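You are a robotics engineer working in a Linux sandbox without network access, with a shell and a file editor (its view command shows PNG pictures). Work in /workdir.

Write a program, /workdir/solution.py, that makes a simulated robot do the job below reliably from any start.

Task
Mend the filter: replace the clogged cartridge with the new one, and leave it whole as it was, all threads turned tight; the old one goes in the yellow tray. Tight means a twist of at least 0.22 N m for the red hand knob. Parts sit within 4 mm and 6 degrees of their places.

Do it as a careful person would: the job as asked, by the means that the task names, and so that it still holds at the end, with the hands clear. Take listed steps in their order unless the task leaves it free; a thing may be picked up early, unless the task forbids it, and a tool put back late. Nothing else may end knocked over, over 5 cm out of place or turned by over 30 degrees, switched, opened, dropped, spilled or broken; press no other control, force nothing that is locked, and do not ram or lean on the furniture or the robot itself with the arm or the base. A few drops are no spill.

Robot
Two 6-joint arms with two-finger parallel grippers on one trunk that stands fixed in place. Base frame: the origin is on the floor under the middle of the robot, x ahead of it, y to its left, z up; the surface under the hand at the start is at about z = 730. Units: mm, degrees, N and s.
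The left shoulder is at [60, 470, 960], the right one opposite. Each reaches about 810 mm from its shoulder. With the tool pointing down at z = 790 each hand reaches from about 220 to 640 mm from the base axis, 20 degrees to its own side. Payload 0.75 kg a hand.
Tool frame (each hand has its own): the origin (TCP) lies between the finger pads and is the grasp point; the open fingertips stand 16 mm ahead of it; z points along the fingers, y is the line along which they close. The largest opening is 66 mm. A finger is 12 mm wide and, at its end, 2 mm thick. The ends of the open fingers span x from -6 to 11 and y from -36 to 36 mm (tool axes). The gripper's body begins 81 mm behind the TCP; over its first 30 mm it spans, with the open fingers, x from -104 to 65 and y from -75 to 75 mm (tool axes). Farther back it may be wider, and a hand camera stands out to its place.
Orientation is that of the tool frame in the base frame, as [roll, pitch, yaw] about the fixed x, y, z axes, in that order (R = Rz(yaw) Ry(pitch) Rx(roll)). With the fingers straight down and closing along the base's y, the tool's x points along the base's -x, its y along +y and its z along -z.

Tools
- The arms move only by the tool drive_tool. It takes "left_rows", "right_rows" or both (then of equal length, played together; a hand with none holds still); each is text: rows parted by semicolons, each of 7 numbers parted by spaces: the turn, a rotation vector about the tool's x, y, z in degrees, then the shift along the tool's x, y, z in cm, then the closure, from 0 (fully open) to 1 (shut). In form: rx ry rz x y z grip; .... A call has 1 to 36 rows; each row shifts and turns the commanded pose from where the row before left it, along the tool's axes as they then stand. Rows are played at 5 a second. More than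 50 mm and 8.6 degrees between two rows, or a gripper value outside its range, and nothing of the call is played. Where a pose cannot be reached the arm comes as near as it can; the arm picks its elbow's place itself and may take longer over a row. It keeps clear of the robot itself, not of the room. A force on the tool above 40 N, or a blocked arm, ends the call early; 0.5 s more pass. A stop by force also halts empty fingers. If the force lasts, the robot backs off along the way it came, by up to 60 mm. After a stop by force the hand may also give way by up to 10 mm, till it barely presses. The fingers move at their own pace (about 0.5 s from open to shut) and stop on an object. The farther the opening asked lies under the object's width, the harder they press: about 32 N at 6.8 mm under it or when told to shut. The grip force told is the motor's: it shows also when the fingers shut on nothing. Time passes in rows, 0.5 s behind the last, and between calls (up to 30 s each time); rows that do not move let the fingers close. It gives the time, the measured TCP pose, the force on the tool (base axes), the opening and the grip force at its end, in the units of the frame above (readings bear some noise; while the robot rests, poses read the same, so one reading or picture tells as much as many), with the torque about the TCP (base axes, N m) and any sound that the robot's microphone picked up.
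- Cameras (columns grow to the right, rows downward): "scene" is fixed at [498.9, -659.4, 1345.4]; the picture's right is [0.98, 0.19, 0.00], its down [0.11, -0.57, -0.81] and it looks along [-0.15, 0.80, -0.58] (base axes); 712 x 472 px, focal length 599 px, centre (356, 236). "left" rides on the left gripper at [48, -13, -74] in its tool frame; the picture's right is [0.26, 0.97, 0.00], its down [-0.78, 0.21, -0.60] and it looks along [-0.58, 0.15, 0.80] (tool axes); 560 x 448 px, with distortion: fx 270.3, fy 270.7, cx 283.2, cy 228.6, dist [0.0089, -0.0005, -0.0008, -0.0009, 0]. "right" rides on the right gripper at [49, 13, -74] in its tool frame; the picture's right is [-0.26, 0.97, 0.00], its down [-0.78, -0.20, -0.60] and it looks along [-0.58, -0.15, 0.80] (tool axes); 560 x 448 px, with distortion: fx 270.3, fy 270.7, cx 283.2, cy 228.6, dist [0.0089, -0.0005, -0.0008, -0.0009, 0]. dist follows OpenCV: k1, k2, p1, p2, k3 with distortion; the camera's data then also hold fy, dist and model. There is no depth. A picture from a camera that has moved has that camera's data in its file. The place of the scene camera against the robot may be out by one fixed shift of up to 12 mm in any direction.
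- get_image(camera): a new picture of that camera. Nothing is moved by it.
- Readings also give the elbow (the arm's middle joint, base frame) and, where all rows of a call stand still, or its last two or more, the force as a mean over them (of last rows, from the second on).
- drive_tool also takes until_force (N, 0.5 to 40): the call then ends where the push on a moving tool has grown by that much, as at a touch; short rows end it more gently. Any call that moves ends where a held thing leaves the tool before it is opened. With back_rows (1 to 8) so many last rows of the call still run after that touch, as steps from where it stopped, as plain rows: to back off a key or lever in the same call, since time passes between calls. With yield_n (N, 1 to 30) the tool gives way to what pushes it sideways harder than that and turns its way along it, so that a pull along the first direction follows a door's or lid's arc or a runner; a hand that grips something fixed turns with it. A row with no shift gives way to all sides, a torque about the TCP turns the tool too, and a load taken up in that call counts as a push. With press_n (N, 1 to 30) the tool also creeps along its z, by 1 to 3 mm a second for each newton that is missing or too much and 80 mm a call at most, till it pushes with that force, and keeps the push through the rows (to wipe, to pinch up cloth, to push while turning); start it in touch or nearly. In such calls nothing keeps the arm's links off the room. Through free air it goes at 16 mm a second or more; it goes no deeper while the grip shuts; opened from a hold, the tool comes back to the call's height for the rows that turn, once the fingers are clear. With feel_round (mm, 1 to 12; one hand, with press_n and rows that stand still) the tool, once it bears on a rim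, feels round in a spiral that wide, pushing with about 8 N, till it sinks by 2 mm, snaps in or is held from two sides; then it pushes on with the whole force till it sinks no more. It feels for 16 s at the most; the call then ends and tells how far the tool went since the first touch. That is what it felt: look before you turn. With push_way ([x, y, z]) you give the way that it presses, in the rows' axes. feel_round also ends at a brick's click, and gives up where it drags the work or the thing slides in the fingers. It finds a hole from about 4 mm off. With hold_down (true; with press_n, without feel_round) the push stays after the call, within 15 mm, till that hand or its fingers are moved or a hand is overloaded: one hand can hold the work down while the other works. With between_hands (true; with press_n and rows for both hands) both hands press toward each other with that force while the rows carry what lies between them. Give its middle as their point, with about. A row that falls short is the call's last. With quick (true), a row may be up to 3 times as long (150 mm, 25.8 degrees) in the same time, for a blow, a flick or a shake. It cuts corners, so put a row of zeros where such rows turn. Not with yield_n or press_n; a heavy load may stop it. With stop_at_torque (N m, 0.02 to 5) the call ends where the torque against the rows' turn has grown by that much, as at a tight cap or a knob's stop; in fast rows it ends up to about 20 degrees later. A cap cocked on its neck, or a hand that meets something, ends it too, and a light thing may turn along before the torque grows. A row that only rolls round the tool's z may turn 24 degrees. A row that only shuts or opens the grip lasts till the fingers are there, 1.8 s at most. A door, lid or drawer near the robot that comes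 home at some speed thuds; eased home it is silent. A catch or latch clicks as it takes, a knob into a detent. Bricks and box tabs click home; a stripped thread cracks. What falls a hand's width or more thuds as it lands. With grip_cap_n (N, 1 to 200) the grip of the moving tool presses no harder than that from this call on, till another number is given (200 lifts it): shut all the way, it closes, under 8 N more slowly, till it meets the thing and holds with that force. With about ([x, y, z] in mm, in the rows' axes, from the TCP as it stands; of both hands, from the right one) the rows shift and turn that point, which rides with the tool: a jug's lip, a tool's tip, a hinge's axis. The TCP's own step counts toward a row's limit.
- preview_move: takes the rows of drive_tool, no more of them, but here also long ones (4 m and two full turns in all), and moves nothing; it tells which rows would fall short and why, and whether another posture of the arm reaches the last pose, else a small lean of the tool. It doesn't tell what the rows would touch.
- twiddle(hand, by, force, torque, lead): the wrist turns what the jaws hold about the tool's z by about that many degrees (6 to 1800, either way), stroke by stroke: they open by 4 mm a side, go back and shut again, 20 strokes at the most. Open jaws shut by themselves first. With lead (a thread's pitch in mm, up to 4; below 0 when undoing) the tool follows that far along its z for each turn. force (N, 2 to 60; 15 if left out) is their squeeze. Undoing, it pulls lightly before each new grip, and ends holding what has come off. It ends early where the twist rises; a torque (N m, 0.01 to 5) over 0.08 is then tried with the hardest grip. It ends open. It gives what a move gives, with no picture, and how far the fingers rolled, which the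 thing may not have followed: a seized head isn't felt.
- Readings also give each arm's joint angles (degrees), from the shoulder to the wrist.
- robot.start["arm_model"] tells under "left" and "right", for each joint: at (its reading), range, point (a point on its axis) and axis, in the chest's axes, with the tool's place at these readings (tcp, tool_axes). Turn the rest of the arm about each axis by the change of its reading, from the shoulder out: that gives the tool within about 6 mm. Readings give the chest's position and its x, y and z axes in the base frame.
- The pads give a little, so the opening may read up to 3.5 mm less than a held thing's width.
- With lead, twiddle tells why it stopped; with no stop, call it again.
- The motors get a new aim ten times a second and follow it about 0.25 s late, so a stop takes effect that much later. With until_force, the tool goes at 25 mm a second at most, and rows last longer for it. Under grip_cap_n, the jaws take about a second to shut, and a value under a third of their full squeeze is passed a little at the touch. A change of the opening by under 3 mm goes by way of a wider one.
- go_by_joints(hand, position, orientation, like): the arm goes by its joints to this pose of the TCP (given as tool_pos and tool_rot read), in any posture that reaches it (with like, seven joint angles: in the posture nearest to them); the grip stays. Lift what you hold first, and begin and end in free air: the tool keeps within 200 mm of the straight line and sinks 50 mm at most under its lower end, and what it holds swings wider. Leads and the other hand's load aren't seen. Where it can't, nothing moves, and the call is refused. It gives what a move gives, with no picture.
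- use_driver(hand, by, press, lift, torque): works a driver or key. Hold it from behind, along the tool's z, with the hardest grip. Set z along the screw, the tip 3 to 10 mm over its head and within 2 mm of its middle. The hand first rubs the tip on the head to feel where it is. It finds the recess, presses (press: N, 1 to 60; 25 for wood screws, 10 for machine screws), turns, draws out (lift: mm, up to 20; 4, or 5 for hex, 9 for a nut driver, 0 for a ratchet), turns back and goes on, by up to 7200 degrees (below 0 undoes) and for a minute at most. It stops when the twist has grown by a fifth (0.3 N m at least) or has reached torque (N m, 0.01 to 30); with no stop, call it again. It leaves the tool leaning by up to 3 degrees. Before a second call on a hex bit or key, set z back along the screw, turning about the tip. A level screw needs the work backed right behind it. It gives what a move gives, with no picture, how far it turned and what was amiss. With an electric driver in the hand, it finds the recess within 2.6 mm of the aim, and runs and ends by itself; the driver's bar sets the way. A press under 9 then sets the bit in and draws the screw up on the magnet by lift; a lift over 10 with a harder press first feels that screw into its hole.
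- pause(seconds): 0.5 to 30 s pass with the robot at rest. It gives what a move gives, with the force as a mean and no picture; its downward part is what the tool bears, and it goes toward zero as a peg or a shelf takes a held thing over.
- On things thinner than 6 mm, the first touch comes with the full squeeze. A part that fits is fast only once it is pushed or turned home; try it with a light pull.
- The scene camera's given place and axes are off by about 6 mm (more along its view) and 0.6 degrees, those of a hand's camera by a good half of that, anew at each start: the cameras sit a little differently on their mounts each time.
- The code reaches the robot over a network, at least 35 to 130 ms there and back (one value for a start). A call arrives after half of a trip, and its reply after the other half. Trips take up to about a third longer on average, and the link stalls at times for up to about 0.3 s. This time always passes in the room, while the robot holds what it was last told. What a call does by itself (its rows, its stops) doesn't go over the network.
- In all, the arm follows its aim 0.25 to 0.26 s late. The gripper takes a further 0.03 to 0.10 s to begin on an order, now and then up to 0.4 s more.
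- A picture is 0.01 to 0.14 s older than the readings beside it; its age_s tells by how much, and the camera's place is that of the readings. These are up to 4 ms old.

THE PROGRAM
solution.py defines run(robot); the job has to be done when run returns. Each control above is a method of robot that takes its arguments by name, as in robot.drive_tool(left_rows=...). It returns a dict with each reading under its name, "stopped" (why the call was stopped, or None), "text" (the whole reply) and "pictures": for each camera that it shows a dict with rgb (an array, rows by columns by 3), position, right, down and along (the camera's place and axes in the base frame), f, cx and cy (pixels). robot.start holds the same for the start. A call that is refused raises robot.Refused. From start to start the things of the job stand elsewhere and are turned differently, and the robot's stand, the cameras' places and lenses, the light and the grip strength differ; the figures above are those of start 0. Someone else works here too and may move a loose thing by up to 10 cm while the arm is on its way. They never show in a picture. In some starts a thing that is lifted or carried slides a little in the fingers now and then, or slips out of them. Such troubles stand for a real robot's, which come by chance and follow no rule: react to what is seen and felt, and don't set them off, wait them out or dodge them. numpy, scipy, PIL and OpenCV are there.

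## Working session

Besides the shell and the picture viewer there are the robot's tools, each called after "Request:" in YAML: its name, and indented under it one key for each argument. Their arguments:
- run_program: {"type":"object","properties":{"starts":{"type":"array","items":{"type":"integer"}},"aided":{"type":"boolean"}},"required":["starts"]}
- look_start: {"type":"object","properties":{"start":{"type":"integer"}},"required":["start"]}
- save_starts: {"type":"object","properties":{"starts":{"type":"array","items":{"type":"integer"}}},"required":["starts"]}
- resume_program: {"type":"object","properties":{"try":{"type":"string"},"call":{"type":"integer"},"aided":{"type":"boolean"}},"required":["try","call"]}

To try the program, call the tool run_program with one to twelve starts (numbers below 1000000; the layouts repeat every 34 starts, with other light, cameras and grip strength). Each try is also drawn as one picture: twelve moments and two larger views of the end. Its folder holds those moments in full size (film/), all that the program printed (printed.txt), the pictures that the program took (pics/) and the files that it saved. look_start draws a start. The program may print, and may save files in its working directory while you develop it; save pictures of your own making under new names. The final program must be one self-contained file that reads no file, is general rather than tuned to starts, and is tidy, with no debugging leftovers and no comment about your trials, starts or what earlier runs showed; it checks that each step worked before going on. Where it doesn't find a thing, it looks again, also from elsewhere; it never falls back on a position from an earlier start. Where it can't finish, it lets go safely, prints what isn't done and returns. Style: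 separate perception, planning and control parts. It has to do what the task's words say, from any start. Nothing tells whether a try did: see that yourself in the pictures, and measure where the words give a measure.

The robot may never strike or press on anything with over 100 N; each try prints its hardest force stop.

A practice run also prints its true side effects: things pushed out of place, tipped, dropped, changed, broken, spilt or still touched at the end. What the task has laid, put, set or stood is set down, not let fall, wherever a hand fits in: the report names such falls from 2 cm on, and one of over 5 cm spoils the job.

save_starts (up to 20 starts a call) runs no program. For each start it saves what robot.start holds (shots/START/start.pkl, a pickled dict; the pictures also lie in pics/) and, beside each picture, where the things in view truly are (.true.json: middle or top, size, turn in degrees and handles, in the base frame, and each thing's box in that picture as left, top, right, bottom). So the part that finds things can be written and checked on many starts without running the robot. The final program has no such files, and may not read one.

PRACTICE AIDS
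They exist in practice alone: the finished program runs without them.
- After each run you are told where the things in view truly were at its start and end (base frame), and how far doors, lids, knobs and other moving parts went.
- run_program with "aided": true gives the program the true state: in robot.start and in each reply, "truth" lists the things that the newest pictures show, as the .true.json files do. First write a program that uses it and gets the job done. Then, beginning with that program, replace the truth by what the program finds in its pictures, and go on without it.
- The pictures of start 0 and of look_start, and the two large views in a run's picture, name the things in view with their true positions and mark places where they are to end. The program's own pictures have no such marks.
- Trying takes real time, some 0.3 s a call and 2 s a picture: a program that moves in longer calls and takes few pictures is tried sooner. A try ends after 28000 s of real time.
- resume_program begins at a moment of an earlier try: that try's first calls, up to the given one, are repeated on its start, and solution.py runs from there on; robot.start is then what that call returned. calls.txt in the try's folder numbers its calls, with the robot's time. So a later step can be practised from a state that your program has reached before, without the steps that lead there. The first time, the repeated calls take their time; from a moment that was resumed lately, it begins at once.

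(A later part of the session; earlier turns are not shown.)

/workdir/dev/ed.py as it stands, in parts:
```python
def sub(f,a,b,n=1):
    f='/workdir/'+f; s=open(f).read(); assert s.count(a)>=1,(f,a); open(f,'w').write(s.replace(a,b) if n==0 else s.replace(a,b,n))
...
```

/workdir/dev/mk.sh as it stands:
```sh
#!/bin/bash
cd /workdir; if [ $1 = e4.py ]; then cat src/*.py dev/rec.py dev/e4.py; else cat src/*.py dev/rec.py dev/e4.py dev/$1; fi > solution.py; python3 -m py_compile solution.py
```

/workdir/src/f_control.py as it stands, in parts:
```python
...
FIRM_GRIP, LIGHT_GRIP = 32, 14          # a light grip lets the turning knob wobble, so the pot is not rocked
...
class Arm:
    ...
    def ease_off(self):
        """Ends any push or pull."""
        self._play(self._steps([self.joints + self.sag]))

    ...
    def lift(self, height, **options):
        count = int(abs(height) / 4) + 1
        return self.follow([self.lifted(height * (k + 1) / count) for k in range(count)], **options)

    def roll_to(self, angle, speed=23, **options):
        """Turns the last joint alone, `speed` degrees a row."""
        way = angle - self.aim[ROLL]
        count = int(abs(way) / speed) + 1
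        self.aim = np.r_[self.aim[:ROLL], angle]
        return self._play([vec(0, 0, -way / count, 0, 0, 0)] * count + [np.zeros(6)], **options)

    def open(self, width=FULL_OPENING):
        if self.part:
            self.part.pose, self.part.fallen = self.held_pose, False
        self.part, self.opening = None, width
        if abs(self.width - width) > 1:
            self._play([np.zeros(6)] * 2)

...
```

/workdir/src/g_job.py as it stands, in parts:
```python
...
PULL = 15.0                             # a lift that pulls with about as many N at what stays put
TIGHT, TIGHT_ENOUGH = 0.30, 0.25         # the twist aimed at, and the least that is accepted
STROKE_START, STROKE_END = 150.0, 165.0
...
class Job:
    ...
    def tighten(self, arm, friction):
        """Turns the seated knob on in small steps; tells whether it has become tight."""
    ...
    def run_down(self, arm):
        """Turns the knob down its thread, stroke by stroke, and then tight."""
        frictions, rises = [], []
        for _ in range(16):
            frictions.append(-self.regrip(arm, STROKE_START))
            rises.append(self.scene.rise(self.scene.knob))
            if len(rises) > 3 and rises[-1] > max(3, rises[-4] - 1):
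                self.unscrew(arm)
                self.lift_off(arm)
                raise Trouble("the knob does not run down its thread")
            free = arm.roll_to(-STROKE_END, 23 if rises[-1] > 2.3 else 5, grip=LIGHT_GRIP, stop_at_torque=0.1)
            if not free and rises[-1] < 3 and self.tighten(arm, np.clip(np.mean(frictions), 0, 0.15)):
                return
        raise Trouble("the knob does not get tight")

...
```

```bash
cd /workdir && cat dev/tr.sh dev/sm.sh; ls runs/029_start259; sed -n 1,200p dev/rec.py
```

```text
#!/bin/bash
# tr.sh run lo hi [width]: compact trace
awk -v a=$2 -v b=$3 '$1>=a && $1<=b' /workdir/runs/$1/trace.txt | sed 's/dq\[[^]]*\] err\[[^]]*\]//; s/ q\[[^]]*\]//; s/pot\[[^]]*\] y[-0-9.]* T([^)]*)//; s/  */ /g; s/\.0\b//g; s/ t[0-9.]* r/ r/; s/ Tz[-0-9.]*//' | grep -v "checkpoint\|== hover\|== come_clear\|== fetch" | cut -c1-${4:-150}
#!/bin/bash
# short trace: sm.sh run lo hi
awk -v a=${2:-0} -v b=${3:-9999} '$1>=a && $1<=b' /workdir/runs/$1/trace.txt | grep -E "== (pick|put|search|fit|take_off|disc|screw_on|stand_up)|sightings|confirm|find |!!!|DROP|Error|Traceback" | cut -c1-${4:-140}
calls.txt
ck_118.pkl
ck_138.pkl
ck_200.pkl
ck_202.pkl
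ck_3.pkl
ck_61.pkl
ck_73.pkl
ck_85.pkl
film
film.png
log.pkl
pics
printed.txt
solution.py
trace.txt

# ---------------- development wrapper ----------------
import pickle, time, traceback, io
np.set_printoptions(precision=1, suppress=True, linewidth=220)
TRUE = {"old cartridge": "clogged cartridge", "new cartridge": "new cartridge", "hood": "filter hood", "knob": "red hand knob", "pot": "dust filter pot", "tray": "yellow tray"}
class Rec:
    def __init__(s, robot, first=0):
        s._r=robot; s.start=robot.start; s.Refused=robot.Refused; s.log=[('start',{},robot.start)]; s.truth={}; s.first=first; s.out=open('trace.txt','w'); s.looks=[]; s.P=None; s.last=robot.start
        s._t(robot.start)
    def _t(s,o):
        for t in o.get('truth',[]) or []:
            if 'centre' in t: s.truth[t['name']]=t
        if 'filter kit board' in s.truth: s.P=vec(*s.truth['filter kit board']['centre'][:2],0)+(10,0,0)
    def __getattr__(s,n):
        if n.startswith('__'): raise AttributeError(n)
        f=getattr(s._r,n)
        def g(**k):
            o=f(**k); s.log.append((n,k,o)); s._t(o)
            if n!='get_image': s.last=o
            return o
        return g
    @property
    def n(s): return s.first+len(s.log)-1
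    def say(s,*a): print(s.n,*a,file=s.out,flush=True)
    def tr(s,name):
        t=s.truth.get(TRUE.get(name))
        return f"T({' '.join('%d'%round(v) for v in vec(*t['centre'])-s.P)} y{t['yaw']:.0f} t{t['tilt']})" if t and s.P is not None else ''
    def save(s):
        slim=[(n,k,{a:({c:{x:y for x,y in d.items() if x!='rgb'} for c,d in b.items()} if a=='pictures' and b and n!='start' else b) for a,b in o.items()}) for n,k,o in s.log]
        pickle.dump((slim,s.looks),open('log.pkl','wb'))
REC=None
def plain(x):
    return {'p':x.p,'R':x.R} if isinstance(x,Pose) else x
def extra(o):
    return ' | '.join(l for l in o['text'].split('\n') if not l.startswith(('t:','left_','right_','chest','left joints allow','right joints allow')))
def wrap(cls,name,before=None,after=None):
    f=getattr(cls,name)
    def g(self,*a,**k):
        if before: before(self,*a,**k)
        try: r=f(self,*a,**k)
        except Trouble as e:
            if cls is Arm and name=='_play': after(self,None,*a,**k)
            raise
        if after: after(self,r,*a,**k)
        return r
    setattr(cls,name,g)
def _after_play(a,r,steps,**k):
    p=a.pose; o=REC.last
    REC.say(f"{a.side[0]} t{o['t']:.1f} r{len(steps)} p{p.p} q{a.joints} F{a.force} Tz{a.torque@p.axis:.2f} w{a.width}", (f"held{a.held_pose.p}{np.degrees(a.held_pose.axis[:2])}" if a.part else f"tilt{np.degrees(p.axis[:2])}"), {x:y for x,y in k.items() if x!='grip_cap_n'} or '', extra(o))
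wrap(Arm,'_play',after=_after_play)
def _after_look(a,pic,data=None):
    REC.looks.append(dict(n=REC.n,side=a.side,data=data or REC.log[-1][2]['pictures'][a.side],tool=plain(a.pose),read=plain(a.read),mount=plain(a.camera.mount),gain=a.camera.gain,width=a.width,part=a.part and a.part.name,hold=plain(a.hold),pot=plain(a.scene.pot),parts={p.name:plain(p.pose) for p in a.scene.parts},truth=dict(REC.truth),P=REC.P,located=pic.located))
    REC.say(f"  look {a.side[0]} {int(pic.located)} b{pic.board.count}/{pic.board.tried} pl{pic.plate.count}/{pic.plate.tried} dq{a.offsets} err{a.error} pot{a.scene.pot.p[:2]} y{bearing(a.scene.pot.R[:,0]):.1f} {REC.tr('pot')}",
            f"hold{a.hold(a.hold.inverse().p*EZ)} lean{np.degrees(np.arctan2(a.hold.axis[0],-a.hold.axis[2])):.1f},{np.degrees(a.hold.axis[1]):.1f} mid{a.held_pose(a.part.height/2*EZ)} {REC.tr(a.part.name)}" if a.part else '')
wrap(Arm,'look',after=_after_look)
wrap(HandCamera,'measure_hold',after=lambda s,r,*a: r is None and REC.say('  hold not seen'))
wrap(Scene,'follow',after=lambda s,r,pic,part,*a,**k: REC.say(f"  follow {part.name} {r}", r and f"{part.middle} tilt{angle_between(part.pose.axis,EZ):.0f}", REC.tr(part.name)))
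wrap(Scene,'find',after=lambda s,r,pic,part,*a,**k: None if REC.quiet else REC.say(f"  find {part.name} {r}", part.pose is not None and f"{part.middle} tilt{angle_between(part.pose.axis,EZ):.0f} y{bearing(part.pose.R[:,0]):.0f}", REC.tr(part.name)))
wrap(Scene,'follow',after=lambda s,r,*a,**k: setattr(REC,'quiet',r))
wrap(Scene,'sightings',after=lambda s,r,pic,part: REC.say(f'  sightings {part.name}',*[f'{part.middle_at(p).round()}t{angle_between(p.axis,EZ):.0f}' for p in r[:3]],REC.tr(part.name)))
wrap(Scene,'confirm',after=lambda s,r,a,b,part,g: REC.say(f'  confirm {part.name} {r}',r and f'{part.middle} tilt{angle_between(part.pose.axis,EZ):.0f}',REC.tr(part.name)))
0 and wrap(Scene,'find',after=lambda s,r,pic,part,*a,**k: REC.say(f"  find {part.name} {r}", part.pose is not None and f"{part.middle} tilt{angle_between(part.pose.axis,EZ):.0f} y{bearing(part.pose.R[:,0]):.0f}", REC.tr(part.name)))
wrap(Scene,'find_stud',after=lambda s,r,pic: s.hood.fitted and REC.say(f'  stud {r.p} play {s.stud_play}'))
wrap(Scene,'find_pot',after=lambda s,r,pic: REC.say(f'  find_pot {r} {s.pot.p} y{bearing(s.pot.R[:,0]):.1f}',REC.tr('pot')))
wrap(Scene,'find_tray',after=lambda s,r,pic: REC.say(f"  tray {r} {s.tray.p} y{bearing(s.tray.R[:,0]):.0f}", REC.tr('tray')))
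for _n in [n for n,f in vars(Job).items() if callable(f) and not n.startswith('_') and n not in ('view','locate','park','steps','use','to_shoulder','close_on','locate_hands','spare_places','release')]:
    wrap(Job,_n,before=lambda s,*a,_n=_n,**k: REC.say('==',_n,*[getattr(x,'name',getattr(x,'side',x.p if isinstance(x,Pose) else x if isinstance(x,(int,float)) else '')) for x in a]))
class _P(pickle.Pickler):
    def persistent_id(s,o):
        if o is REC: return 'robot'
        if isinstance(o,type) and globals().get(o.__name__) is o and o.__module__!='scipy.spatial.transform._rotation': return 'cls:'+o.__name__
class _U(pickle.Unpickler):
    def persistent_load(s,i): return REC if i=='robot' else globals()[i[4:]]
def checkpoint(job,tag):
    _P(open(f'ck_{REC.n}.pkl','wb')).dump(job); REC.say('checkpoint',tag)
def restore(robot,path):
    global REC
    REC=Rec(robot,int(path.rsplit('_',1)[1][:-4])); job=_U(open(path,'rb')).load()
    fresh=Job(robot) if 0 else Scene()
    for a,b in zip(job.scene.parts,fresh.parts): a.drums,a.head,a.width=b.drums,b.head,b.width
    for k,v in vars(fresh).items(): vars(job.scene).setdefault(k,v)
    if REC.P is None: REC.P=job.arms[0].kit.p.round(-1)
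    return job
def begin(robot):
    global REC
    REC=Rec(robot); return Job(REC)
def do_steps(job,first=0,last=99):
    for name,step in job.steps()[first:last]:
        step(); checkpoint(job,name)
```

```bash
cd /workdir && for s in 259 270 239 247; do echo == $s; awk '/== run_down/{f=1} f' runs/029_start$s/trace.txt | grep -E "look|follow" | sed 's/dq\[[^]]*\] err\[[^]]*\]//; s/  */ /g' | paste - - | cut -c1-170; done; echo; awk '/== run_down/{f=1} f' runs/029_start259/trace.txt | sed 's/dq\[[^]]*\] err\[[^]]*\]//; s/ q\[[^]]*\]//; s/  */ /g' | head -40 | cut -c1-170
```

```text
== 259
156 look l 1 b120/138 pl20/24 pot[-0.1 0. ] y0.2 	156 follow knob True [ -0.9 0.4 891.7] tilt0 
162 look l 1 b123/141 pl12/16 pot[-0.7 -0.6] y-1.0 	162 follow knob True [ -1.6 -0.2 890.6] tilt0 
168 look l 1 b123/140 pl5/12 pot[-0.7 -0.6] y-1.0 	168 follow knob True [ -3.1 -1.3 889.3] tilt0 
174 look l 1 b121/139 pl9/12 pot[-0.7 -0.6] y-1.0 	174 follow knob True [ -3. -1.3 888.2] tilt0 
179 look l 1 b126/141 pl1/11 pot[-0.7 -0.6] y-1.0 	179 follow knob True [ -3.6 -1.7 887. ] tilt0 
186 look l 1 b127/141 pl6/14 pot[-0.7 -0.6] y-1.0 	186 follow knob True [ -3.8 -1.4 886. ] tilt0 
200 look l 1 b182/190 pl16/28 pot[-0.9 -1.3] y-0.4 	200 follow knob True [ -3.6 -1.6 885. ] tilt0 
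202 look l 1 b215/234 pl61/66 pot[-3.1 -1.9] y-3.2 	
== 270
156 look l 1 b119/129 pl2/2 pot[0.1 0.1] y0.3 	156 follow knob True [ -1.7 -0.1 891.8] tilt0 
162 look l 1 b125/131 pl5/8 pot[0.1 0.1] y0.3 	162 follow knob True [ -2.5 -0.6 890.5] tilt0 
167 look l 1 b126/131 pl4/7 pot[0.1 0.1] y0.3 	167 follow knob True [ -2.6 -0.3 889.5] tilt0 
173 look l 1 b123/131 pl4/7 pot[0.1 0.1] y0.3 	173 follow knob True [ -2.4 -0.4 888.3] tilt0 
178 look l 1 b126/131 pl5/8 pot[0.1 0.1] y0.3 	178 follow knob True [ -2.4 -0.2 887.2] tilt0 
184 look l 1 b125/129 pl5/8 pot[0.1 0.1] y0.3 	184 follow knob True [ -2.5 -0.1 886. ] tilt0 
195 look l 1 b177/179 pl27/37 pot[-1.1 -0.3] y-0.6 	195 follow knob True [ -2.4 0.6 885.3] tilt0 
197 look l 1 b214/228 pl59/65 pot[-2.3 -0.6] y-1.7 	
== 239
185 look r 1 b50/50 pl24/25 pot[-0.6 0.3] y-0.1 	185 follow knob True [ -1.1 0.1 891.2] tilt0 
192 look r 1 b48/48 pl33/34 pot[-0.7 0.1] y0.2 	192 follow knob True [ -1.2 0.3 890.1] tilt0 
198 look r 1 b48/48 pl30/33 pot[-0.7 0.1] y0.3 	198 follow knob True [ -1.2 0.3 889.1] tilt0 
203 look r 1 b49/49 pl33/33 pot[-0.8 0.1] y0.2 	203 follow knob True [ -1.3 0.5 887.8] tilt0 
209 look r 1 b47/47 pl34/36 pot[-0.8 0.1] y0.3 	209 follow knob True [ -1.1 0.7 886.7] tilt0 
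216 look r 1 b48/48 pl33/33 pot[-0.9 -0. ] y0.2 	216 follow knob True [ -1.2 0.4 885.4] tilt0 
229 look r 1 b159/160 pl15/19 pot[-0.8 -0. ] y-0.0 	229 follow knob True [ -1.5 0.2 884.4] tilt0 
231 look r 1 b187/206 pl62/67 pot[-0.5 0.1] y0.0 	
== 247
176 look r 1 b80/80 pl21/21 pot[ 0.1 -0.3] y0.1 	176 follow knob True [ -0.3 -0.5 891.5] tilt0 
182 look r 1 b79/79 pl25/25 pot[ 0. -0.2] y0.1 	182 follow knob True [ -0.4 -0.4 890.2] tilt0 
187 look r 1 b77/78 pl25/25 pot[ 0.1 -0.3] y0.2 	187 follow knob True [ -0.4 -0.5 889. ] tilt0 
193 look r 1 b78/78 pl23/23 pot[ 0.1 -0.4] y0.1 	193 follow knob True [ -0.3 -0.5 887.9] tilt0 
198 look r 1 b83/83 pl25/25 pot[-0.1 0. ] y-0.1 	198 follow knob True [ -0.6 0. 886.8] tilt0 
205 look r 1 b77/77 pl20/20 pot[-0. 0.1] y-0.2 	205 follow knob True [ -0.5 -0.1 885.8] tilt0 
216 look r 1 b84/86 pl25/28 pot[-0.5 0.1] y-0.0 	216 follow knob True [ -1.2 0.9 884.9] tilt0 
218 look r 1 b191/211 pl61/67 pot[-0.2 0.7] y-0.1 	

153 == run_down left
153 == regrip left 150.0
154 l t295.6 r2 p[ -0.1 0.2 897.1] F[ 1.1 -1.5 0.3] Tz-0.01 w51.9 tilt[-0.6 0.7] 
155 l t299.5 r16 p[ 0.2 -0.7 900. ] F[ 4.1 -4.4 2. ] Tz0.03 w51.9 tilt[-0.5 0.5] 
156 look l 1 b120/138 pl20/24 pot[-0.1 0. ] y0.2 
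156 follow knob True [ -0.9 0.4 891.7] tilt0 
157 l t301.1 r4 p[ -0.4 -1. 900.2] F[-0.3 -0.3 -2. ] Tz0.03 w51.9 tilt[-0. -0.2] 
158 l t302.5 r3 p[ -0.2 -0.8 900.3] F[-1.5 2.5 -0.5] Tz-0.02 w36.9 tilt[ 0.1 -0.1] 
159 l t307.3 r16 p[ -0.4 -0.6 899.4] F[-4.9 4.7 -5.4] Tz-0.05 w37.2 held[ -1.6 0.1 878.9][ 0. -0.1] {'grip': 14, 'stop_at_torque': 0.1} 
159 == regrip left 150.0
160 l t308.3 r2 p[ -0.6 -0.4 899.4] F[ 4.8 -4.5 0.9] Tz0.03 w52.2 tilt[0.1 0. ] 
161 l t312.4 r16 p[ -1. -0.7 900.2] F[ 6.3 -6.8 0.6] Tz0.01 w52.2 tilt[-0. -0.1] 
162 look l 1 b123/141 pl12/16 pot[-0.7 -0.6] y-1.0 
162 follow knob True [ -1.6 -0.2 890.6] tilt0 
163 l t314.0 r4 p[ -1.2 -0.1 898.1] F[ 0.5 -0.9 -0.4] Tz0.02 w52.2 tilt[0.1 0.1] 
164 l t315.5 r3 p[ -1.4 -0.3 898.2] F[ 1.5 -0.6 0.1] Tz-0.03 w36.9 tilt[0.1 0.1] 
165 l t319.3 r16 p[ -2.8 -1.1 897.8] F[ 2.9 -3. 1.2] Tz-0.05 w37.2 held[ -3. -1. 878.2][ 0.1 -0.1] {'grip': 14, 'stop_at_torque': 0.1} 
165 == regrip left 150.0
166 l t320.6 r2 p[ -2.8 -1.1 897.9] F[-0.8 0.1 -1.1] Tz0.01 w52.2 tilt[-0.1 0.1] 
167 l t324.4 r16 p[ -2.4 -0.9 897.8] F[-2.5 2. -2.6] Tz0.03 w52.2 tilt[-0. 0.1] 
168 look l 1 b123/140 pl5/12 pot[-0.7 -0.6] y-1.0 
168 follow knob True [ -3.1 -1.3 889.3] tilt0 
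169 l t326.1 r4 p[ -2.9 -1. 898. ] F[ 0.7 -1.3 -0.1] Tz-0.01 w52.2 tilt[-0.1 0.1] 
170 l t327.5 r3 p[ -3. -1.2 898.1] F[ 1.4 -1.1 0.4] Tz-0.04 w36.9 tilt[-0.1 0.1] 
171 l t331.4 r16 p[ -2.9 -1. 897.4] F[ 1.9 -1.7 0.4] Tz-0.05 w37.2 held[ -2.9 -1. 876.6][ 0. -0.1] {'grip': 14, 'stop_at_torque': 0.1} 
171 == regrip left 150.0
172 l t332.4 r2 p[ -2.9 -1. 897.5] F[ 1.7 -2. -0.4] Tz-0.01 w52.2 tilt[-0.1 0.1] 
173 l t336.2 r16 p[ -3.2 -1.6 897.5] F[ 4.8 -5.3 1. ] Tz-0.02 w52.2 tilt[-0.1 0.1] 
174 look l 1 b121/139 pl9/12 pot[-0.7 -0.6] y-1.0 
174 follow knob True [ -3. -1.3 888.2] tilt0 
175 l t337.9 r3 p[ -3. -1.2 897.5] F[ 5.4 -5.5 0.8] Tz-0.03 w36.9 tilt[0.1 0. ] 
176 l t343.3 r16 p[ -3.6 -1.5 896.6] F[-4. 3.2 -2.5] Tz-0.07 w37.2 held[ -3.5 -1.5 875.3][ 0. -0.2] {'grip': 14, 'stop_at_torque': 0.1} 
176 == regrip left 150.0
177 l t344.6 r2 p[ -3.5 -1.5 896.7] F[-3.4 3.8 -2.5] Tz-0.00 w52.2 tilt[0. 0.2] 
178 l t348.4 r16 p[ -3.5 -1.3 897.6] F[ 2.5 -2.8 0.6] Tz-0.01 w52.2 tilt[-0.2 0.1] 
179 look l 1 b126/141 pl1/11 pot[-0.7 -0.6] y-1.0 
179 follow knob True [ -3.6 -1.7 887. ] tilt0 
180 l t350.1 r4 p[ -4.1 -0.6 894.9] F[-0.2 1. -1.6] Tz0.03 w52.2 tilt[-0. -0.] 
181 l t351.5 r3 p[ -4.2 -0.8 895. ] F[-1.1 1.9 1. ] Tz0.04 w36.9 tilt[-0. -0.] 
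183 l t368.6 r67 p[ -4.2 -0.8 894.4] F[ 2. -1.7 0.1] Tz-0.10 w37.2 held[ -3.3 -1.3 874.4][-0. -0.2] {'grip': 14, 'stop_at_torque': 0.1} 
```

```bash
cd /workdir && for d in runs/029_start*/; do echo -n "$(basename $d | cut -c10-) U:"; awk '/== unscrew/{f=1} /== lift_off/{f=0} f' $d/trace.txt | grep "follow knob" | sed 's/.*\[ *//; s/ 8[0-9][0-9].*//; s/  */,/g' | tr '\n' ' '; echo; echo -n "    R:"; awk '/== run_down/{f=1} f' $d/trace.txt | grep "follow knob" | sed 's/.*\[ *//; s/ 8[0-9][0-9].*//; s/  */,/g' | tr '\n' ' '; grep " look " $d/trace.txt | tail -1 | sed 's/.*pot\[/ pot[/'; done
```

```text
238 U:-0.9,0.1 -1.,0.1 -0.9,-0.2 -0.9,-0.3 -0.9,-0.2 -0.9,-0.3 -0.9,-0.3 
    R:-1.,0.5 -1.1,0.5 -1.2,0.4 -1.,0.5 -1.,0.5 -1.1,0.5 -1.1,0.3  pot[-0.1  0.3] y-0.0  
239 U:-0.5,0.2 -0.7,0., -0.7,-0., -0.6,-0., -0.8,-0.2 -1.,-0.1 
    R:-1.1,0.1 -1.2,0.3 -1.2,0.3 -1.3,0.5 -1.1,0.7 -1.2,0.4 -1.5,0.2  pot[-0.5  0.1] y0.0  
240 U:-0.8,-0.2 -0.6,0., -0.6,-0.4 -0.7,-0.3 -0.5,-0.3 -0.5,-0.3 -0.5,-0.4 
    R:-0.9,0.7 -1.,0.5 -1.1,0.6 -0.9,0.6 -1.1,0.7 -1.1,0.5 -0.5,0.3  pot[-0.4 -0.3] y-0.2  
242 U:-0.9,0., -0.7,0., -0.6,0.1 -0.5,0., -0.5,0.1 -0.4,0.1 -0.7,-0.2 
    R:-1.,1.6 -0.9,1.4 -1.2,1.8 -1.2,1.5 -1.1,1.6 -1.2,1.8 -1.5,0.7  pot[-0.3  0.6] y-0.3  
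245 U:-1.7,-0.2 -1.5,-0., -1.5,-0.2 -1.1,-0.2 -1.2,-0.3 -0.9,-0.2 -1.2,-0.1 
    R:-1.1,0.6 -1.3,0.4 -1.4,0.2 -1.4,0.4 -1.5,0.2 -1.3,0.3 -1.,0.,  pot[-0.7 -0.6] y-0.3  
246 U:-0.4,0.2 -1.1,-0.1 -0.9,-0.2 -0.8,-0.2 -0.7,-0.2 -0.9,-0.1 -0.7,-0.2 
    R:-1.1,0.2 -1.1,0.3 -1.1,0., -1.1,-0.1 -1.,0.2 -1.3,0.4 -1.,0.4  pot[-0.7 -0.4] y-0.1  
247 U:-0.5,-0.2 -0.7,-0.2 -0.4,-0.2 -0.6,-0.1 -0.4,-0.1 -0.8,-0.1 -0.4,0.1 
    R:-0.3,-0.5 -0.4,-0.4 -0.4,-0.5 -0.3,-0.5 -0.6,0., -0.5,-0.1 -1.2,0.9  pot[-0.2  0.7] y-0.1  
248 U:-0.5,-0.2 -0.5,-0.4 -0.6,-0.3 -0.5,-0.3 -0.4,0., -0.4,0., -0.5,-0.2 
    R:-1.,0.4 -0.8,0.4 -0.6,0.5 -0.6,0.4 -0.5,0.2 -1.,0.3 -0.7,0.6  pot[-0.4 -0. ] y-0.5  
251 U:-0.6,0.1 -0.9,0., -0.7,-0.1 -0.4,-0.2 -0.5,-0., -0.6,-0., -0.6,-0., 
    R:-0.4,0.4 -0.3,0.4 -0.5,0.4 -0.3,0.5 -0.3,0.5 -0.4,0.5 -0.6,0.3  pot[-0.4 -0.5] y-0.2  
259 U:-1.1,-0., -1.,-0.1 -0.9,-0.1 -0.8,-0.4 -0.7,-0.4 -0.7,-0.2 -0.5,-0.4 
    R:-0.9,0.4 -1.6,-0.2 -3.1,-1.3 -3.,-1.3 -3.6,-1.7 -3.8,-1.4 -3.6,-1.6  pot[-3.1 -1.9] y-3.2  
265 U:-0.6,-0.9 -0.6,-1.1 -0.6,-1.1 -0.6,-1.1 -0.5,-1.2 -0.5,-1.2 -0.6,-1., 
    R:-0.8,0.7 -0.8,0.8 -0.9,0.6 -0.9,0.8 -0.9,0.5 -0.7,0.4 -0.4,0.5  pot[-0.1 -0.2] y0.0  
270 U:-0.8,-0.4 -0.9,-0.6 -0.9,-0.6 -0.9,-0.6 -0.6,-0.6 -0.8,-0.7 -0.7,-0.7 
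    R:-1.7,-0.1 -2.5,-0.6 -2.6,-0.3 -2.4,-0.4 -2.4,-0.2 -2.5,-0.1 -2.4,0.6  pot[-2.3 -0.6] y-1.7  
```

```bash
cd /workdir && cat dev/e9.py dev/resume.txt dev/ed.py; ls runs/029_start270/*.pkl; grep -n "checkpoint" runs/029_start270/trace.txt runs/029_start259/trace.txt; head -3 runs/029_start259/calls.txt
```

```text
def run(robot):
    for line in open('/workdir/dev/resume.txt'):
        path,first=line.split()[:2]
        job=restore(robot,'/workdir/runs/'+path)
        d=[norm(a.read.p-vec(*robot.start[a.side+'_tool_pos'])) for a in job.arms]; print(d)
        if min(d)<2.5 and max(d)<25: break
    else: print('no checkpoint fits'); return
    print(path); global JOB; JOB=job
    if 'r' in line.split()[2:]: attempt(REC,'recover',job.recover)
    go(job,int(first),int(line.split()[3]) if len(line.split())>3 else 99)
021_start43/ck_59.pkl 2 r 3
021_start44/ck_137.pkl 4 r 5
def sub(f,a,b,n=1):
    f='/workdir/'+f; s=open(f).read(); assert s.count(a)>=1,(f,a); open(f,'w').write(s.replace(a,b) if n==0 else s.replace(a,b,n))
def cut(f,a,b,new):
    f='/workdir/'+f; s=open(f).read(); i=s.index(a); j=s.index(b,i) if b else len(s); open(f,'w').write(s[:i]+new+s[j:])
runs/029_start270/ck_122.pkl
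runs/029_start270/ck_138.pkl
runs/029_start270/ck_195.pkl
runs/029_start270/ck_197.pkl
runs/029_start270/ck_3.pkl
runs/029_start270/ck_64.pkl
runs/029_start270/ck_76.pkl
runs/029_start270/ck_88.pkl
runs/029_start270/log.pkl
runs/029_start270/trace.txt:12:3 checkpoint find the kit
runs/029_start270/trace.txt:14:3 checkpoint stand up the new cartridge
runs/029_start270/trace.txt:105:64 checkpoint take off the knob
runs/029_start270/trace.txt:129:76 checkpoint take off the hood
runs/029_start270/trace.txt:153:88 checkpoint put the old cartridge in the tray
runs/029_start270/trace.txt:207:122 checkpoint fit the new cartridge
runs/029_start270/trace.txt:235:138 checkpoint fit the hood
runs/029_start270/trace.txt:318:195 checkpoint screw on the knob
runs/029_start270/trace.txt:322:197 checkpoint clear the hands
runs/029_start259/trace.txt:12:3 checkpoint find the kit
runs/029_start259/trace.txt:14:3 checkpoint stand up the new cartridge
runs/029_start259/trace.txt:102:61 checkpoint take off the knob
runs/029_start259/trace.txt:126:73 checkpoint take off the hood
runs/029_start259/trace.txt:150:85 checkpoint put the old cartridge in the tray
runs/029_start259/trace.txt:203:118 checkpoint fit the new cartridge
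runs/029_start259/trace.txt:235:138 checkpoint fit the hood
runs/029_start259/trace.txt:323:200 checkpoint screw on the knob
runs/029_start259/trace.txt:327:202 checkpoint clear the hands
1 7.0 s drive_tool
2 10.4 s drive_tool
3 10.6 s get_image
```

```bash
cd /workdir && cp -r src dev/src_v10 && python3 - <<'E'
exec(open('/workdir/dev/ed.py').read())
sub('src/g_job.py','''            free = arm.roll_to(-STROKE_END, 23 if rises[-1] > 2.3 else 5, grip=LIGHT_GRIP, stop_at_torque=0.1)
            if not free and rises[-1] < 3 and self.tighten(arm, np.clip(np.mean(frictions), 0, 0.15)):
                return
''','''            arm.lift(-BEAR_DOWN, free=False)
            if arm.roll_to(-STROKE_END, 23 if rises[-1] > 2.3 else 5, grip=LIGHT_GRIP, stop_at_torque=0.1):
                arm.ease_off()
            elif rises[-1] < 3 and self.tighten(arm, np.clip(np.mean(frictions), 0, 0.15)):
                return
''')
sub('src/g_job.py','''TIGHT, TIGHT_ENOUGH = 0.30, 0.25         # the twist''','''BEAR_DOWN = 2.0                         # a push that keeps the knob from lifting the pot as it runs down
TIGHT, TIGHT_ENOUGH = 0.30, 0.25        # the twist''')
E
cat > dev/resume.txt <<'E'
029_start259/ck_138.pkl 7
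029_start270/ck_138.pkl 7
E
dev/mk.sh e9.py
```

```text
(no output)
```

Request:
resume_program:
  try: "029_start259"
  call: 138
  aided: true

```text
start 259: the program ran to its end; ended at 416 s after 75 calls; force stops 0; side effects: none; picture: runs/030_start259/film.png
truly, at the start (base frame, mm): new cartridge middle [542.0, -99.0, 784.0], turned -37.0 degrees; filter hood middle [470.0, 100.0, 834.0], turned -90.0 degrees; red hand knob middle [470.0, 100.0, 885.0], turned -90.0 degrees; clogged cartridge middle [470.0, 100.0, 804.0], turned -90.0 degrees; yellow tray top [470.0, 345.0, 746.0], turned -90.0 degrees; dust filter pot middle [470.0, 100.0, 813.0], turned -90.0 degrees; filter kit board middle [460.0, 100.0, 736.0], turned -90.0 degrees; yellow tray middle [470.0, 345.0, 757.0], turned -90.0 degrees
truly, at the end (base frame, mm): new cartridge middle [471.0, 98.0, 804.0], turned 0.0 degrees; filter hood middle [471.0, 98.0, 834.0], turned -88.0 degrees; red hand knob middle [471.0, 99.0, 885.0], turned 50.0 degrees; clogged cartridge middle [473.0, 343.0, 788.0], turned -59.0 degrees; yellow tray top [471.0, 345.0, 746.0], turned -90.0 degrees; pad carton middle [165.0, -530.0, 738.0], turned -86.0 degrees; dust filter pot middle [471.0, 99.0, 813.0], turned -90.0 degrees; yellow tray middle [471.0, 345.0, 757.0], turned -90.0 degrees; filter kit board middle [460.0, 100.0, 736.0], turned -90.0 degrees; blue mailer left inner wall middle [165.0, -636.0, 731.0], turned to 0.0 degrees (shut 90.0, open 0.0); blue mailer left wall top middle [165.0, -670.0, 731.0], turned to 0.0 degrees (shut 90.0, open 0.0); blue mailer left back ear middle [252.0, -715.0, 731.0], turned to 0.0 degrees (shut 90.0, open 0.0); blue mailer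 left lid wing middle [340.0, -725.0, 731.0], turned to 0.0 degrees (shut 90.0, open 0.0); blue mailer left outer wall middle [165.0, -705.0, 731.0], turned to -0.0 degrees (shut 90.0, open 0.0)
truly, parts that move: blue mailer left inner wall turns from 90 (shut) to 0 (open) degrees: 0 at the start, 0 to 0 on the way, 0 at the end; blue mailer left wall top turns from 90 (shut) to 0 (open) degrees: 0 at the start, 0 to 0 on the way, 0 at the end; blue mailer left back ear turns from 90 (shut) to 0 (open) degrees: 0 at the start, 0 to 0 on the way, 0 at the end; blue mailer left lid wing turns from 90 (shut) to 0 (open) degrees: 0 at the start, 0 to 0 on the way, 0 at the end; blue mailer left outer wall turns from 90 (shut) to 0 (open) degrees: -0 at the start, -0 to -0 on the way, -0 at the end
[np.float64(0.19999999999998863), np.float64(0.5916079783099327)]
029_start259/ck_138.pkl
DONE
```

Request:
resume_program:
  try: "029_start270"
  call: 138
  aided: true

```text
start 270: the program ran to its end; ended at 402 s after 78 calls; force stops 0; side effects: none; picture: runs/031_start270/film.png
truly, at the start (base frame, mm): new cartridge middle [485.0, -122.0, 784.0], turned 149.0 degrees; filter hood middle [420.0, 150.0, 834.0], turned -90.0 degrees; red hand knob middle [420.0, 150.0, 885.0], turned -90.0 degrees; clogged cartridge middle [420.0, 150.0, 804.0], turned -90.0 degrees; yellow tray top [420.0, 395.0, 746.0], turned -90.0 degrees; dust filter pot middle [420.0, 150.0, 813.0], turned -90.0 degrees; filter kit board middle [410.0, 150.0, 736.0], turned -90.0 degrees; yellow tray middle [420.0, 395.0, 757.0], turned -90.0 degrees
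truly, at the end (base frame, mm): new cartridge middle [421.0, 149.0, 804.0], turned -172.0 degrees; filter hood middle [421.0, 149.0, 834.0], turned -118.0 degrees; red hand knob middle [420.0, 149.0, 885.0], turned 56.0 degrees; clogged cartridge middle [419.0, 393.0, 788.0], turned -50.0 degrees; yellow tray top [420.0, 395.0, 746.0], turned -90.0 degrees; dust filter pot middle [420.0, 149.0, 813.0], turned -90.0 degrees; yellow tray middle [420.0, 395.0, 757.0], turned -90.0 degrees; filter kit board middle [410.0, 150.0, 736.0], turned -90.0 degrees; blue mailer left inner wall middle [115.0, -586.0, 731.0], turned to 0.0 degrees (shut 90.0, open 0.0); blue mailer left lid wing middle [290.0, -675.0, 731.0], turned to 0.0 degrees (shut 90.0, open 0.0); blue mailer left back ear middle [202.0, -665.0, 731.0], turned to 0.0 degrees (shut 90.0, open 0.0); blue mailer left outer wall middle [115.0, -655.0, 731.0], turned to -0.0 degrees (shut 90.0, open 0.0)
truly, parts that move: blue mailer left lid wing turns from 90 (shut) to 0 (open) degrees: 0 at the start, 0 to 0 on the way, 0 at the end; blue mailer left inner wall turns from 90 (shut) to 0 (open) degrees: 0 at the start, 0 to 0 on the way, 0 at the end; blue mailer left back ear turns from 90 (shut) to 0 (open) degrees: 0 at the start, 0 to 0 on the way, 0 at the end; blue mailer left outer wall turns from 90 (shut) to 0 (open) degrees: -0 at the start, -0 to -0 on the way, -0 at the end
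[np.float64(69.74912185827145), np.float64(5.116639522186274)]
[np.float64(0.458257569495527), np.float64(0.8999999999999521)]
029_start270/ck_138.pkl
DONE
```

```bash
cd /workdir && for d in runs/030_start259 runs/031_start270; do awk '/== run_down/{f=1} f' $d/trace.txt | sed 's/dq\[[^]]*\] err\[[^]]*\]//; s/ q\[[^]]*\]//; s/  */ /g; s/ t[0-9.]* r/ r/' | grep -v "== regrip" | cut -c1-150 | (if [ $d = runs/030_start259 ]; then cat; else grep -E "follow|Tz.*held" ; fi); done
```

```text
153 == run_down left
154 l r2 p[ -1.1 1.8 897.7] F[ 3.6 -1.6 0.3] Tz0.01 w51.9 tilt[0.1 0.7] 
155 l r16 p[ -1.1 1.4 899.1] F[ 1.8 -3.3 0.3] Tz0.04 w51.9 tilt[0.1 0.6] 
156 look l 1 b121/138 pl10/14 pot[-0.6 -0.1] y-0.3 T(0 0 813 y-90 t0) 
156 follow knob True [ -1.2 0.5 891.5] tilt0 T(0 0 891 y97 t0)
157 l r4 p[ 0. 0.4 895.3] F[ 5.4 -5.4 -0.2] Tz-0.02 w51.9 tilt[0.1 0.1] 
158 l r4 p[ -0.3 1.2 901.1] F[-0.4 0.9 -0.6] Tz0.01 w51.9 tilt[ 0.1 -0. ] 
159 l r3 p[ -0.8 0.8 901.1] F[ 0.8 -1.8 0.3] Tz-0.04 w36.9 tilt[ 0.1 -0.1] 
160 l r3 p[ -0.8 0.8 901.1] F[ 0.1 -0.7 6.6] Tz-0.05 w36.9 held[ -0.7 0.7 879.5][-0.1 -0.1] 
161 l r16 p[ -1. 0.7 899.5] F[-3.1 3.1 4.1] Tz-0.05 w37.2 held[ -0.9 0.7 877.9][-0. -0.1] {'grip': 14, 'stop_at_torque': 0.1} 
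162 l r1 p[ -1.1 0.7 899.6] F[-4.9 4.8 -0.5] Tz-0.02 w36.9 held[ -1. 0.7 878. ][-0. -0.1] 
163 l r2 p[ -0.8 0.4 899.5] F[ 3.3 -3.7 1.1] Tz-0.03 w51.9 tilt[ 0.2 -0. ] 
164 l r16 p[ -1.5 1. 900.2] F[-5.2 5. -2.4] Tz-0.00 w51.9 tilt[0.1 0.2] 
165 look l 1 b125/139 pl10/14 pot[-0.6 -0.1] y-0.3 T(0 0 813 y-90 t0) 
165 follow knob True [ -1. 0.4 890.3] tilt0 T(0 0 890 y132 t0)
166 l r3 p[ -1.2 1.1 900.6] F[ 3.7 -4. 2. ] Tz0.00 w37.0 tilt[0. 0.2] 
167 l r3 p[ -1.1 1. 900.5] F[-3.8 4.6 5.9] Tz-0.03 w37.0 held[ -0.8 0.3 878.2][-0.2 0. ] 
168 l r16 p[ -1.3 1.1 899.3] F[-4. 3.8 2.7] Tz-0.02 w37.2 held[ -0.6 0.8 877. ][-0.2 -0.3] {'grip': 14, 'stop_at_torque': 0.1} 
169 l r1 p[ -1.4 1.1 899.4] F[-6.1 4.8 -0.6] Tz-0.00 w37.0 held[ -0.7 0.8 877.1][-0.2 -0.3] 
170 l r2 p[ -1.3 1.2 899.5] F[ 3.4 -2.9 0. ] Tz-0.03 w52.1 tilt[-0. 0.4] 
171 l r16 p[ -1.4 1.4 898.4] F[ 5.6 -5.2 0.5] Tz-0.01 w52.1 tilt[0.1 0.4] 
172 look l 1 b123/138 pl8/11 pot[-0.6 -0.1] y-0.3 T(0 0 813 y-90 t0) 
172 follow knob True [ -1. 0.4 889.2] tilt0 T(0 0 889 y169 t0)
173 l r3 p[ -1.4 1.4 898.5] F[ 6.4 -5.6 1.4] Tz-0.01 w36.9 tilt[0.1 0.4] 
174 l r3 p[ -1.4 1.4 898.4] F[-3.4 2.4 1.8] Tz0.04 w36.9 held[ -0.8 0.4 877.1][-0.2 -0.1] 
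175 l r16 p[ -1.5 1.1 897.3] F[-0.7 1.3 3.4] Tz-0.04 w37.2 held[ -0.5 0.7 876. ][-0.2 -0.5] {'grip': 14, 'stop_at_torque': 0.1} 
176 l r1 p[ -1.7 1.1 897.4] F[-0.8 0.2 0.3] Tz0.01 w36.9 held[ -0.7 0.8 876.1][-0.2 -0.6] 
177 l r2 p[ -1.8 1.1 897.3] F[ 6.1 -6. 1.3] Tz0.00 w51.9 tilt[-0.1 0.8] 
178 l r16 p[ -1.2 1.1 899.6] F[ 6.1 -6.4 2.4] Tz0.03 w51.9 tilt[0. 0.8] 
179 look l 1 b125/138 pl10/14 pot[-0.6 -0.1] y-0.3 T(0 0 813 y-90 t0) 
179 follow knob True [ -0.9 0.4 888.3] tilt0 T(0 0 888 y-155 t0)
180 l r4 p[ -1.3 0.5 895.9] F[-4.6 4.3 -2. ] Tz-0.02 w51.9 tilt[0. 0.1] 
181 l r3 p[ -0.9 0.8 896.1] F[ 2.6 -2.6 0.4] Tz-0.04 w36.9 tilt[0.1 0.1] 
182 l r3 p[ -0.9 0.8 896.1] F[-3.9 3.8 1.2] Tz-0.02 w36.9 held[ -0.7 0.5 876.3][-0.1 -0.1] 
183 l r16 p[ -1. 0.8 895. ] F[-7.2 6.5 0.4] Tz-0.04 w37.2 held[ -0.7 0.7 875.2][-0. -0.3] {'grip': 14, 'stop_at_torque': 0.1} 
184 l r1 p[ -1.1 0.8 895.1] F[-0.4 0.3 0.2] Tz-0.02 w36.9 held[ -0.8 0.7 875.3][ 0.1 -0.3] 
185 l r2 p[ -1. 0.7 895.2] F[-0.4 0.2 -1.9] Tz0.02 w51.9 tilt[-0. 0.3] 
186 l r16 p[ -1.1 0.8 894.1] F[-0.6 0.4 -1.2] Tz0.01 w51.9 tilt[0. 0.3] 
187 look l 1 b118/135 pl9/13 pot[-0.6 -0.1] y-0.3 T(0 0 813 y-90 t0) 
187 follow knob True [ -1.1 0.2 887. ] tilt0 T(0 0 887 y-119 t0)
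188 l r4 p[ -2.5 1. 894.1] F[-3.2 4.4 -3. ] Tz0.01 w51.9 tilt[-0.2 0.2] 
189 l r4 p[ -0.5 0.6 896.3] F[ 0.1 0.3 -0.6] Tz0.00 w51.9 tilt[0.3 0.1] 
190 l r3 p[ -0.8 0.1 895.9] F[-0.8 -0.3 -0.6] Tz0.02 w36.9 tilt[ 0.3 -0. ] 
191 l r3 p[ -0.7 0.1 895.8] F[-4.3 4. 3.4] Tz0.02 w36.9 held[ -0.7 0.4 874.9][-0.2 -0.1] 
193 l r67 p[ -0.5 0.1 893.2] F[ 1.7 -2.4 10.5] Tz-0.08 w37.2 held[ -0.7 0.4 872.2][ 0. -0.4] {'grip': 14, 'stop_at_torque': 0.1} 
194 l r1 p[ -0.6 0.1 893.3] F[-3.2 1.7 0.3] Tz-0.01 w36.9 held[ -0.8 0.4 872.3][ 0. -0.4] 
195 l r2 p[ -0.5 -0. 893.5] F[-0.1 0.8 -1.5] Tz0.00 w51.9 tilt[0.1 0.3] 
196 l r16 p[ 0.5 -0.8 894.9] F[ 2.9 -3.2 0.8] Tz-0.02 w51.9 tilt[0.3 0. ] 
197 look l 1 b120/137 pl15/19 pot[ 0.1 -0.3] y0.1 T(1 -1 813 y-90 t0) 
197 follow knob True [ -0.7 -0.2 885.9] tilt0 T(1 -1 886 y-82 t0)
198 l r4 p[ -0.2 -1.9 894.6] F[ 0.5 -0.8 -0.8] Tz-0.03 w51.9 tilt[ 0.3 -0.3] 
199 l r4 p[ -0.1 0.6 894.5] F[-0.1 0.1 -1. ] Tz0.04 w51.9 tilt[0.3 0.3] 
200 l r3 p[ -0.7 -0. 894.6] F[-1.9 0.7 0.3] Tz0.01 w36.9 tilt[0.2 0.3] 
201 l r3 p[ -0.6 -0. 894.5] F[-8.9 7.4 2.9] Tz0.02 w36.9 held[ -0.4 -0.1 873.8][-0.2 -0.1] 
203 l r67 p[ -0.5 0.3 893.4] F[-4.8 3.2 1. ] Tz0.18 w37.2 held[ -0.4 0.5 872.8][-0.2 -0.3] {'grip': 14, 'stop_at_torque': 0.1} stopped in row 10 (left
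203 == tighten left 0.009392434889610052
204 l r2 p[ -0.5 0.3 893.4] F[-3.5 2.2 0. ] Tz-0.18 w36.9 held[ -0.4 0.5 872.8][-0.2 -0.3] 
205 l r2 p[ -0.5 0.3 893.4] F[-1.5 0.8 -0.7] Tz-0.26 w36.9 held[ -0.4 0.5 872.7][-0.2 -0.4] 
206 l r2 p[ -0.5 0.3 893.4] F[-1. 0. -0.2] Tz-0.27 w36.9 held[ -0.4 0.5 872.7][-0.2 -0.3] 
207 l r2 p[ -0.5 0.3 893.4] F[-1.8 0.6 -0.1] Tz-0.30 w36.9 held[ -0.4 0.5 872.8][-0.2 -0.3] 
208 l r2 p[ -0.5 0.3 893.4] F[-1.2 0.1 -0.3] Tz-0.32 w36.9 held[ -0.3 0.5 872.7][-0.2 -0.4] 
209 l r2 p[ -0.5 0.3 893.4] F[-1.5 0.8 -0.1] Tz-0.02 w65.7 tilt[0.1 0.2] 
210 l r7 p[ -0.7 1. 936.4] F[-4.7 4.6 -3.2] Tz-0.01 w65.7 tilt[ 0.6 -0. ] 
211 look l 1 b187/188 pl21/31 pot[ 0.2 -0.6] y0.1 T(1 -1 813 y-90 t0) 
211 follow knob True [ -0.5 -0.4 884.9] tilt0 T(1 -1 885 y50 t0)
211 checkpoint screw on the knob
211 == clear_hands
212 l r13 p[ -93.6 116. 1067.9] F[ 2.5 -1.6 2.5] Tz-0.01 w65.7 tilt[ 11.1 -17.6] 
213 look l 1 b219/231 pl61/66 pot[-0. -1.1] y-0.2 T(1 -1 813 y-90 t0) 
213 checkpoint clear the hands
158 follow knob True [ -1.2 0.3 891.6] tilt0 T(0 0 891 y105 t0)
162 l r3 p[ -1.3 -0.1 901.5] F[-0.7 2. 2.7] Tz-0.03 w36.9 held[ -1.3 0.2 879.6][-0.4 -0.3] 
163 l r16 p[ -0.8 0.2 900. ] F[-1.6 2.4 0.4] Tz-0.09 w37.2 held[ -1. 0.4 878.1][-0.1 -0.3] {'grip': 14, 'stop_at_torque': 0.1} 
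164 l r1 p[ -0.7 0.2 900. ] F[ 2.2 -2.7 0.3] Tz-0.00 w36.8 held[ -0.9 0.4 878.1][-0.1 -0.2] 
167 follow knob True [ -1.2 0.2 890.6] tilt0 T(0 0 890 y141 t0)
169 l r3 p[ -1.7 1.1 898.6] F[-3.4 2.7 0.9] Tz0.02 w36.8 held[ -1.1 0.3 878.5][-0.3 -0.2] 
170 l r16 p[ -1.7 0.8 897.4] F[-4.1 3.1 3. ] Tz-0.01 w37.2 held[ -0.7 0.6 877.3][-0.1 -0.3] {'grip': 14, 'stop_at_torque': 0.1} 
171 l r1 p[ -1.7 0.9 897.5] F[ 3. -3.1 2.2] Tz-0.04 w36.8 held[ -0.7 0.7 877.4][-0.1 -0.3] 
174 follow knob True [ -1.1 0.3 889.5] tilt0 T(0 0 889 y178 t0)
177 l r3 p[ -1.1 0.5 896.6] F[ 0.5 -0.8 5.9] Tz-0.01 w36.8 held[ -0.9 0.3 877.4][-0.1 -0.1] 
178 l r16 p[ -1.2 0.7 895.7] F[-0.9 1.4 5.6] Tz-0.08 w37.2 held[ -0.9 0.7 876.5][-0.1 -0.1] {'grip': 14, 'stop_at_torque': 0.1} 
179 l r1 p[ -1.2 0.7 895.8] F[ 3.1 -3.1 0.7] Tz-0.04 w36.8 held[ -0.9 0.7 876.6][-0.1 -0.1] 
182 follow knob True [ -1.2 0.1 888.4] tilt0 T(0 0 888 y-146 t0)
185 l r3 p[ -1.2 0.6 893.9] F[ 1.6 -1.1 10. ] Tz-0.02 w36.8 held[ -1. 0.3 876.3][-0.1 -0.1] 
186 l r16 p[ -1. 0.6 892.6] F[-2.5 2.8 -0.3] Tz-0.07 w37.2 held[ -0.5 0.5 875. ][-0. -0.2] {'grip': 14, 'stop_at_torque': 0.1} 
187 l r1 p[ -1. 0.6 892.6] F[ 0.2 0.9 -1.1] Tz0.02 w36.8 held[ -0.5 0.5 875. ][-0. -0.2] 
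190 follow knob True [ -1. 0.3 887.2] tilt0 T(0 -1 887 y-110 t0)
196 l r3 p[ -1.3 0.6 893.7] F[-2.2 0.8 4.5] Tz0.02 w36.8 held[ -1. 0.2 875.1][0. 0.] 
198 l r66 p[ -1. 0.6 892.4] F[-0.5 2. 4.1] Tz-0.05 w37.2 held[ -0.6 0.4 873.8][ 0. -0.] {'grip': 14, 'stop_at_torque': 0.1} 
199 l r1 p[ -1. 0.6 892.5] F[ 0.8 -0.7 -0.1] Tz-0.01 w36.8 held[ -0.6 0.4 873.9][0. 0.] 
202 follow knob True [ -0.9 0. 886. ] tilt0 T(0 -1 886 y-75 t0)
204 l r3 p[ -1.1 0.5 892.5] F[-4.2 3. 0.1] Tz-0.00 w36.8 held[ -0.8 0. 873.9][-0.1 -0. ] 
206 l r66 p[ -1. 0.6 890.9] F[ 1.5 -0.5 1.2] Tz0.19 w35.8 held[ -0.7 1.2 872.3][ 0. -0.1] {'grip': 14, 'stop_at_torque': 0.1} stopped in row 14 (left 
207 l r2 p[ -1. 0.6 890.9] F[ 2.7 -1.1 1.1] Tz-0.25 w35.2 held[ -0.7 1.2 872.3][ 0. -0.1] 
208 l r2 p[ -1. 0.6 890.9] F[ 1.5 -2.7 0.4] Tz-0.27 w35.2 held[ -0.7 1.2 872.3][ 0.1 -0.1] 
209 l r2 p[ -1. 0.6 890.9] F[ 2.3 -2.1 0.8] Tz-0.29 w35.2 held[ -0.7 1.2 872.3][ 0.1 -0.1] 
210 l r2 p[ -1. 0.6 890.9] F[ 2.3 -2.6 1.5] Tz-0.30 w35.2 held[ -0.6 1.2 872.3][ 0. -0.1] 
211 l r2 p[ -1. 0.6 890.9] F[-2.3 0.9 0.5] Tz-0.35 w35.2 held[ -0.6 1.2 872.3][ 0. -0.] 
214 follow knob True [ -0.6 0.2 885.1] tilt0 T(0 -1 885 y56 t0)
```

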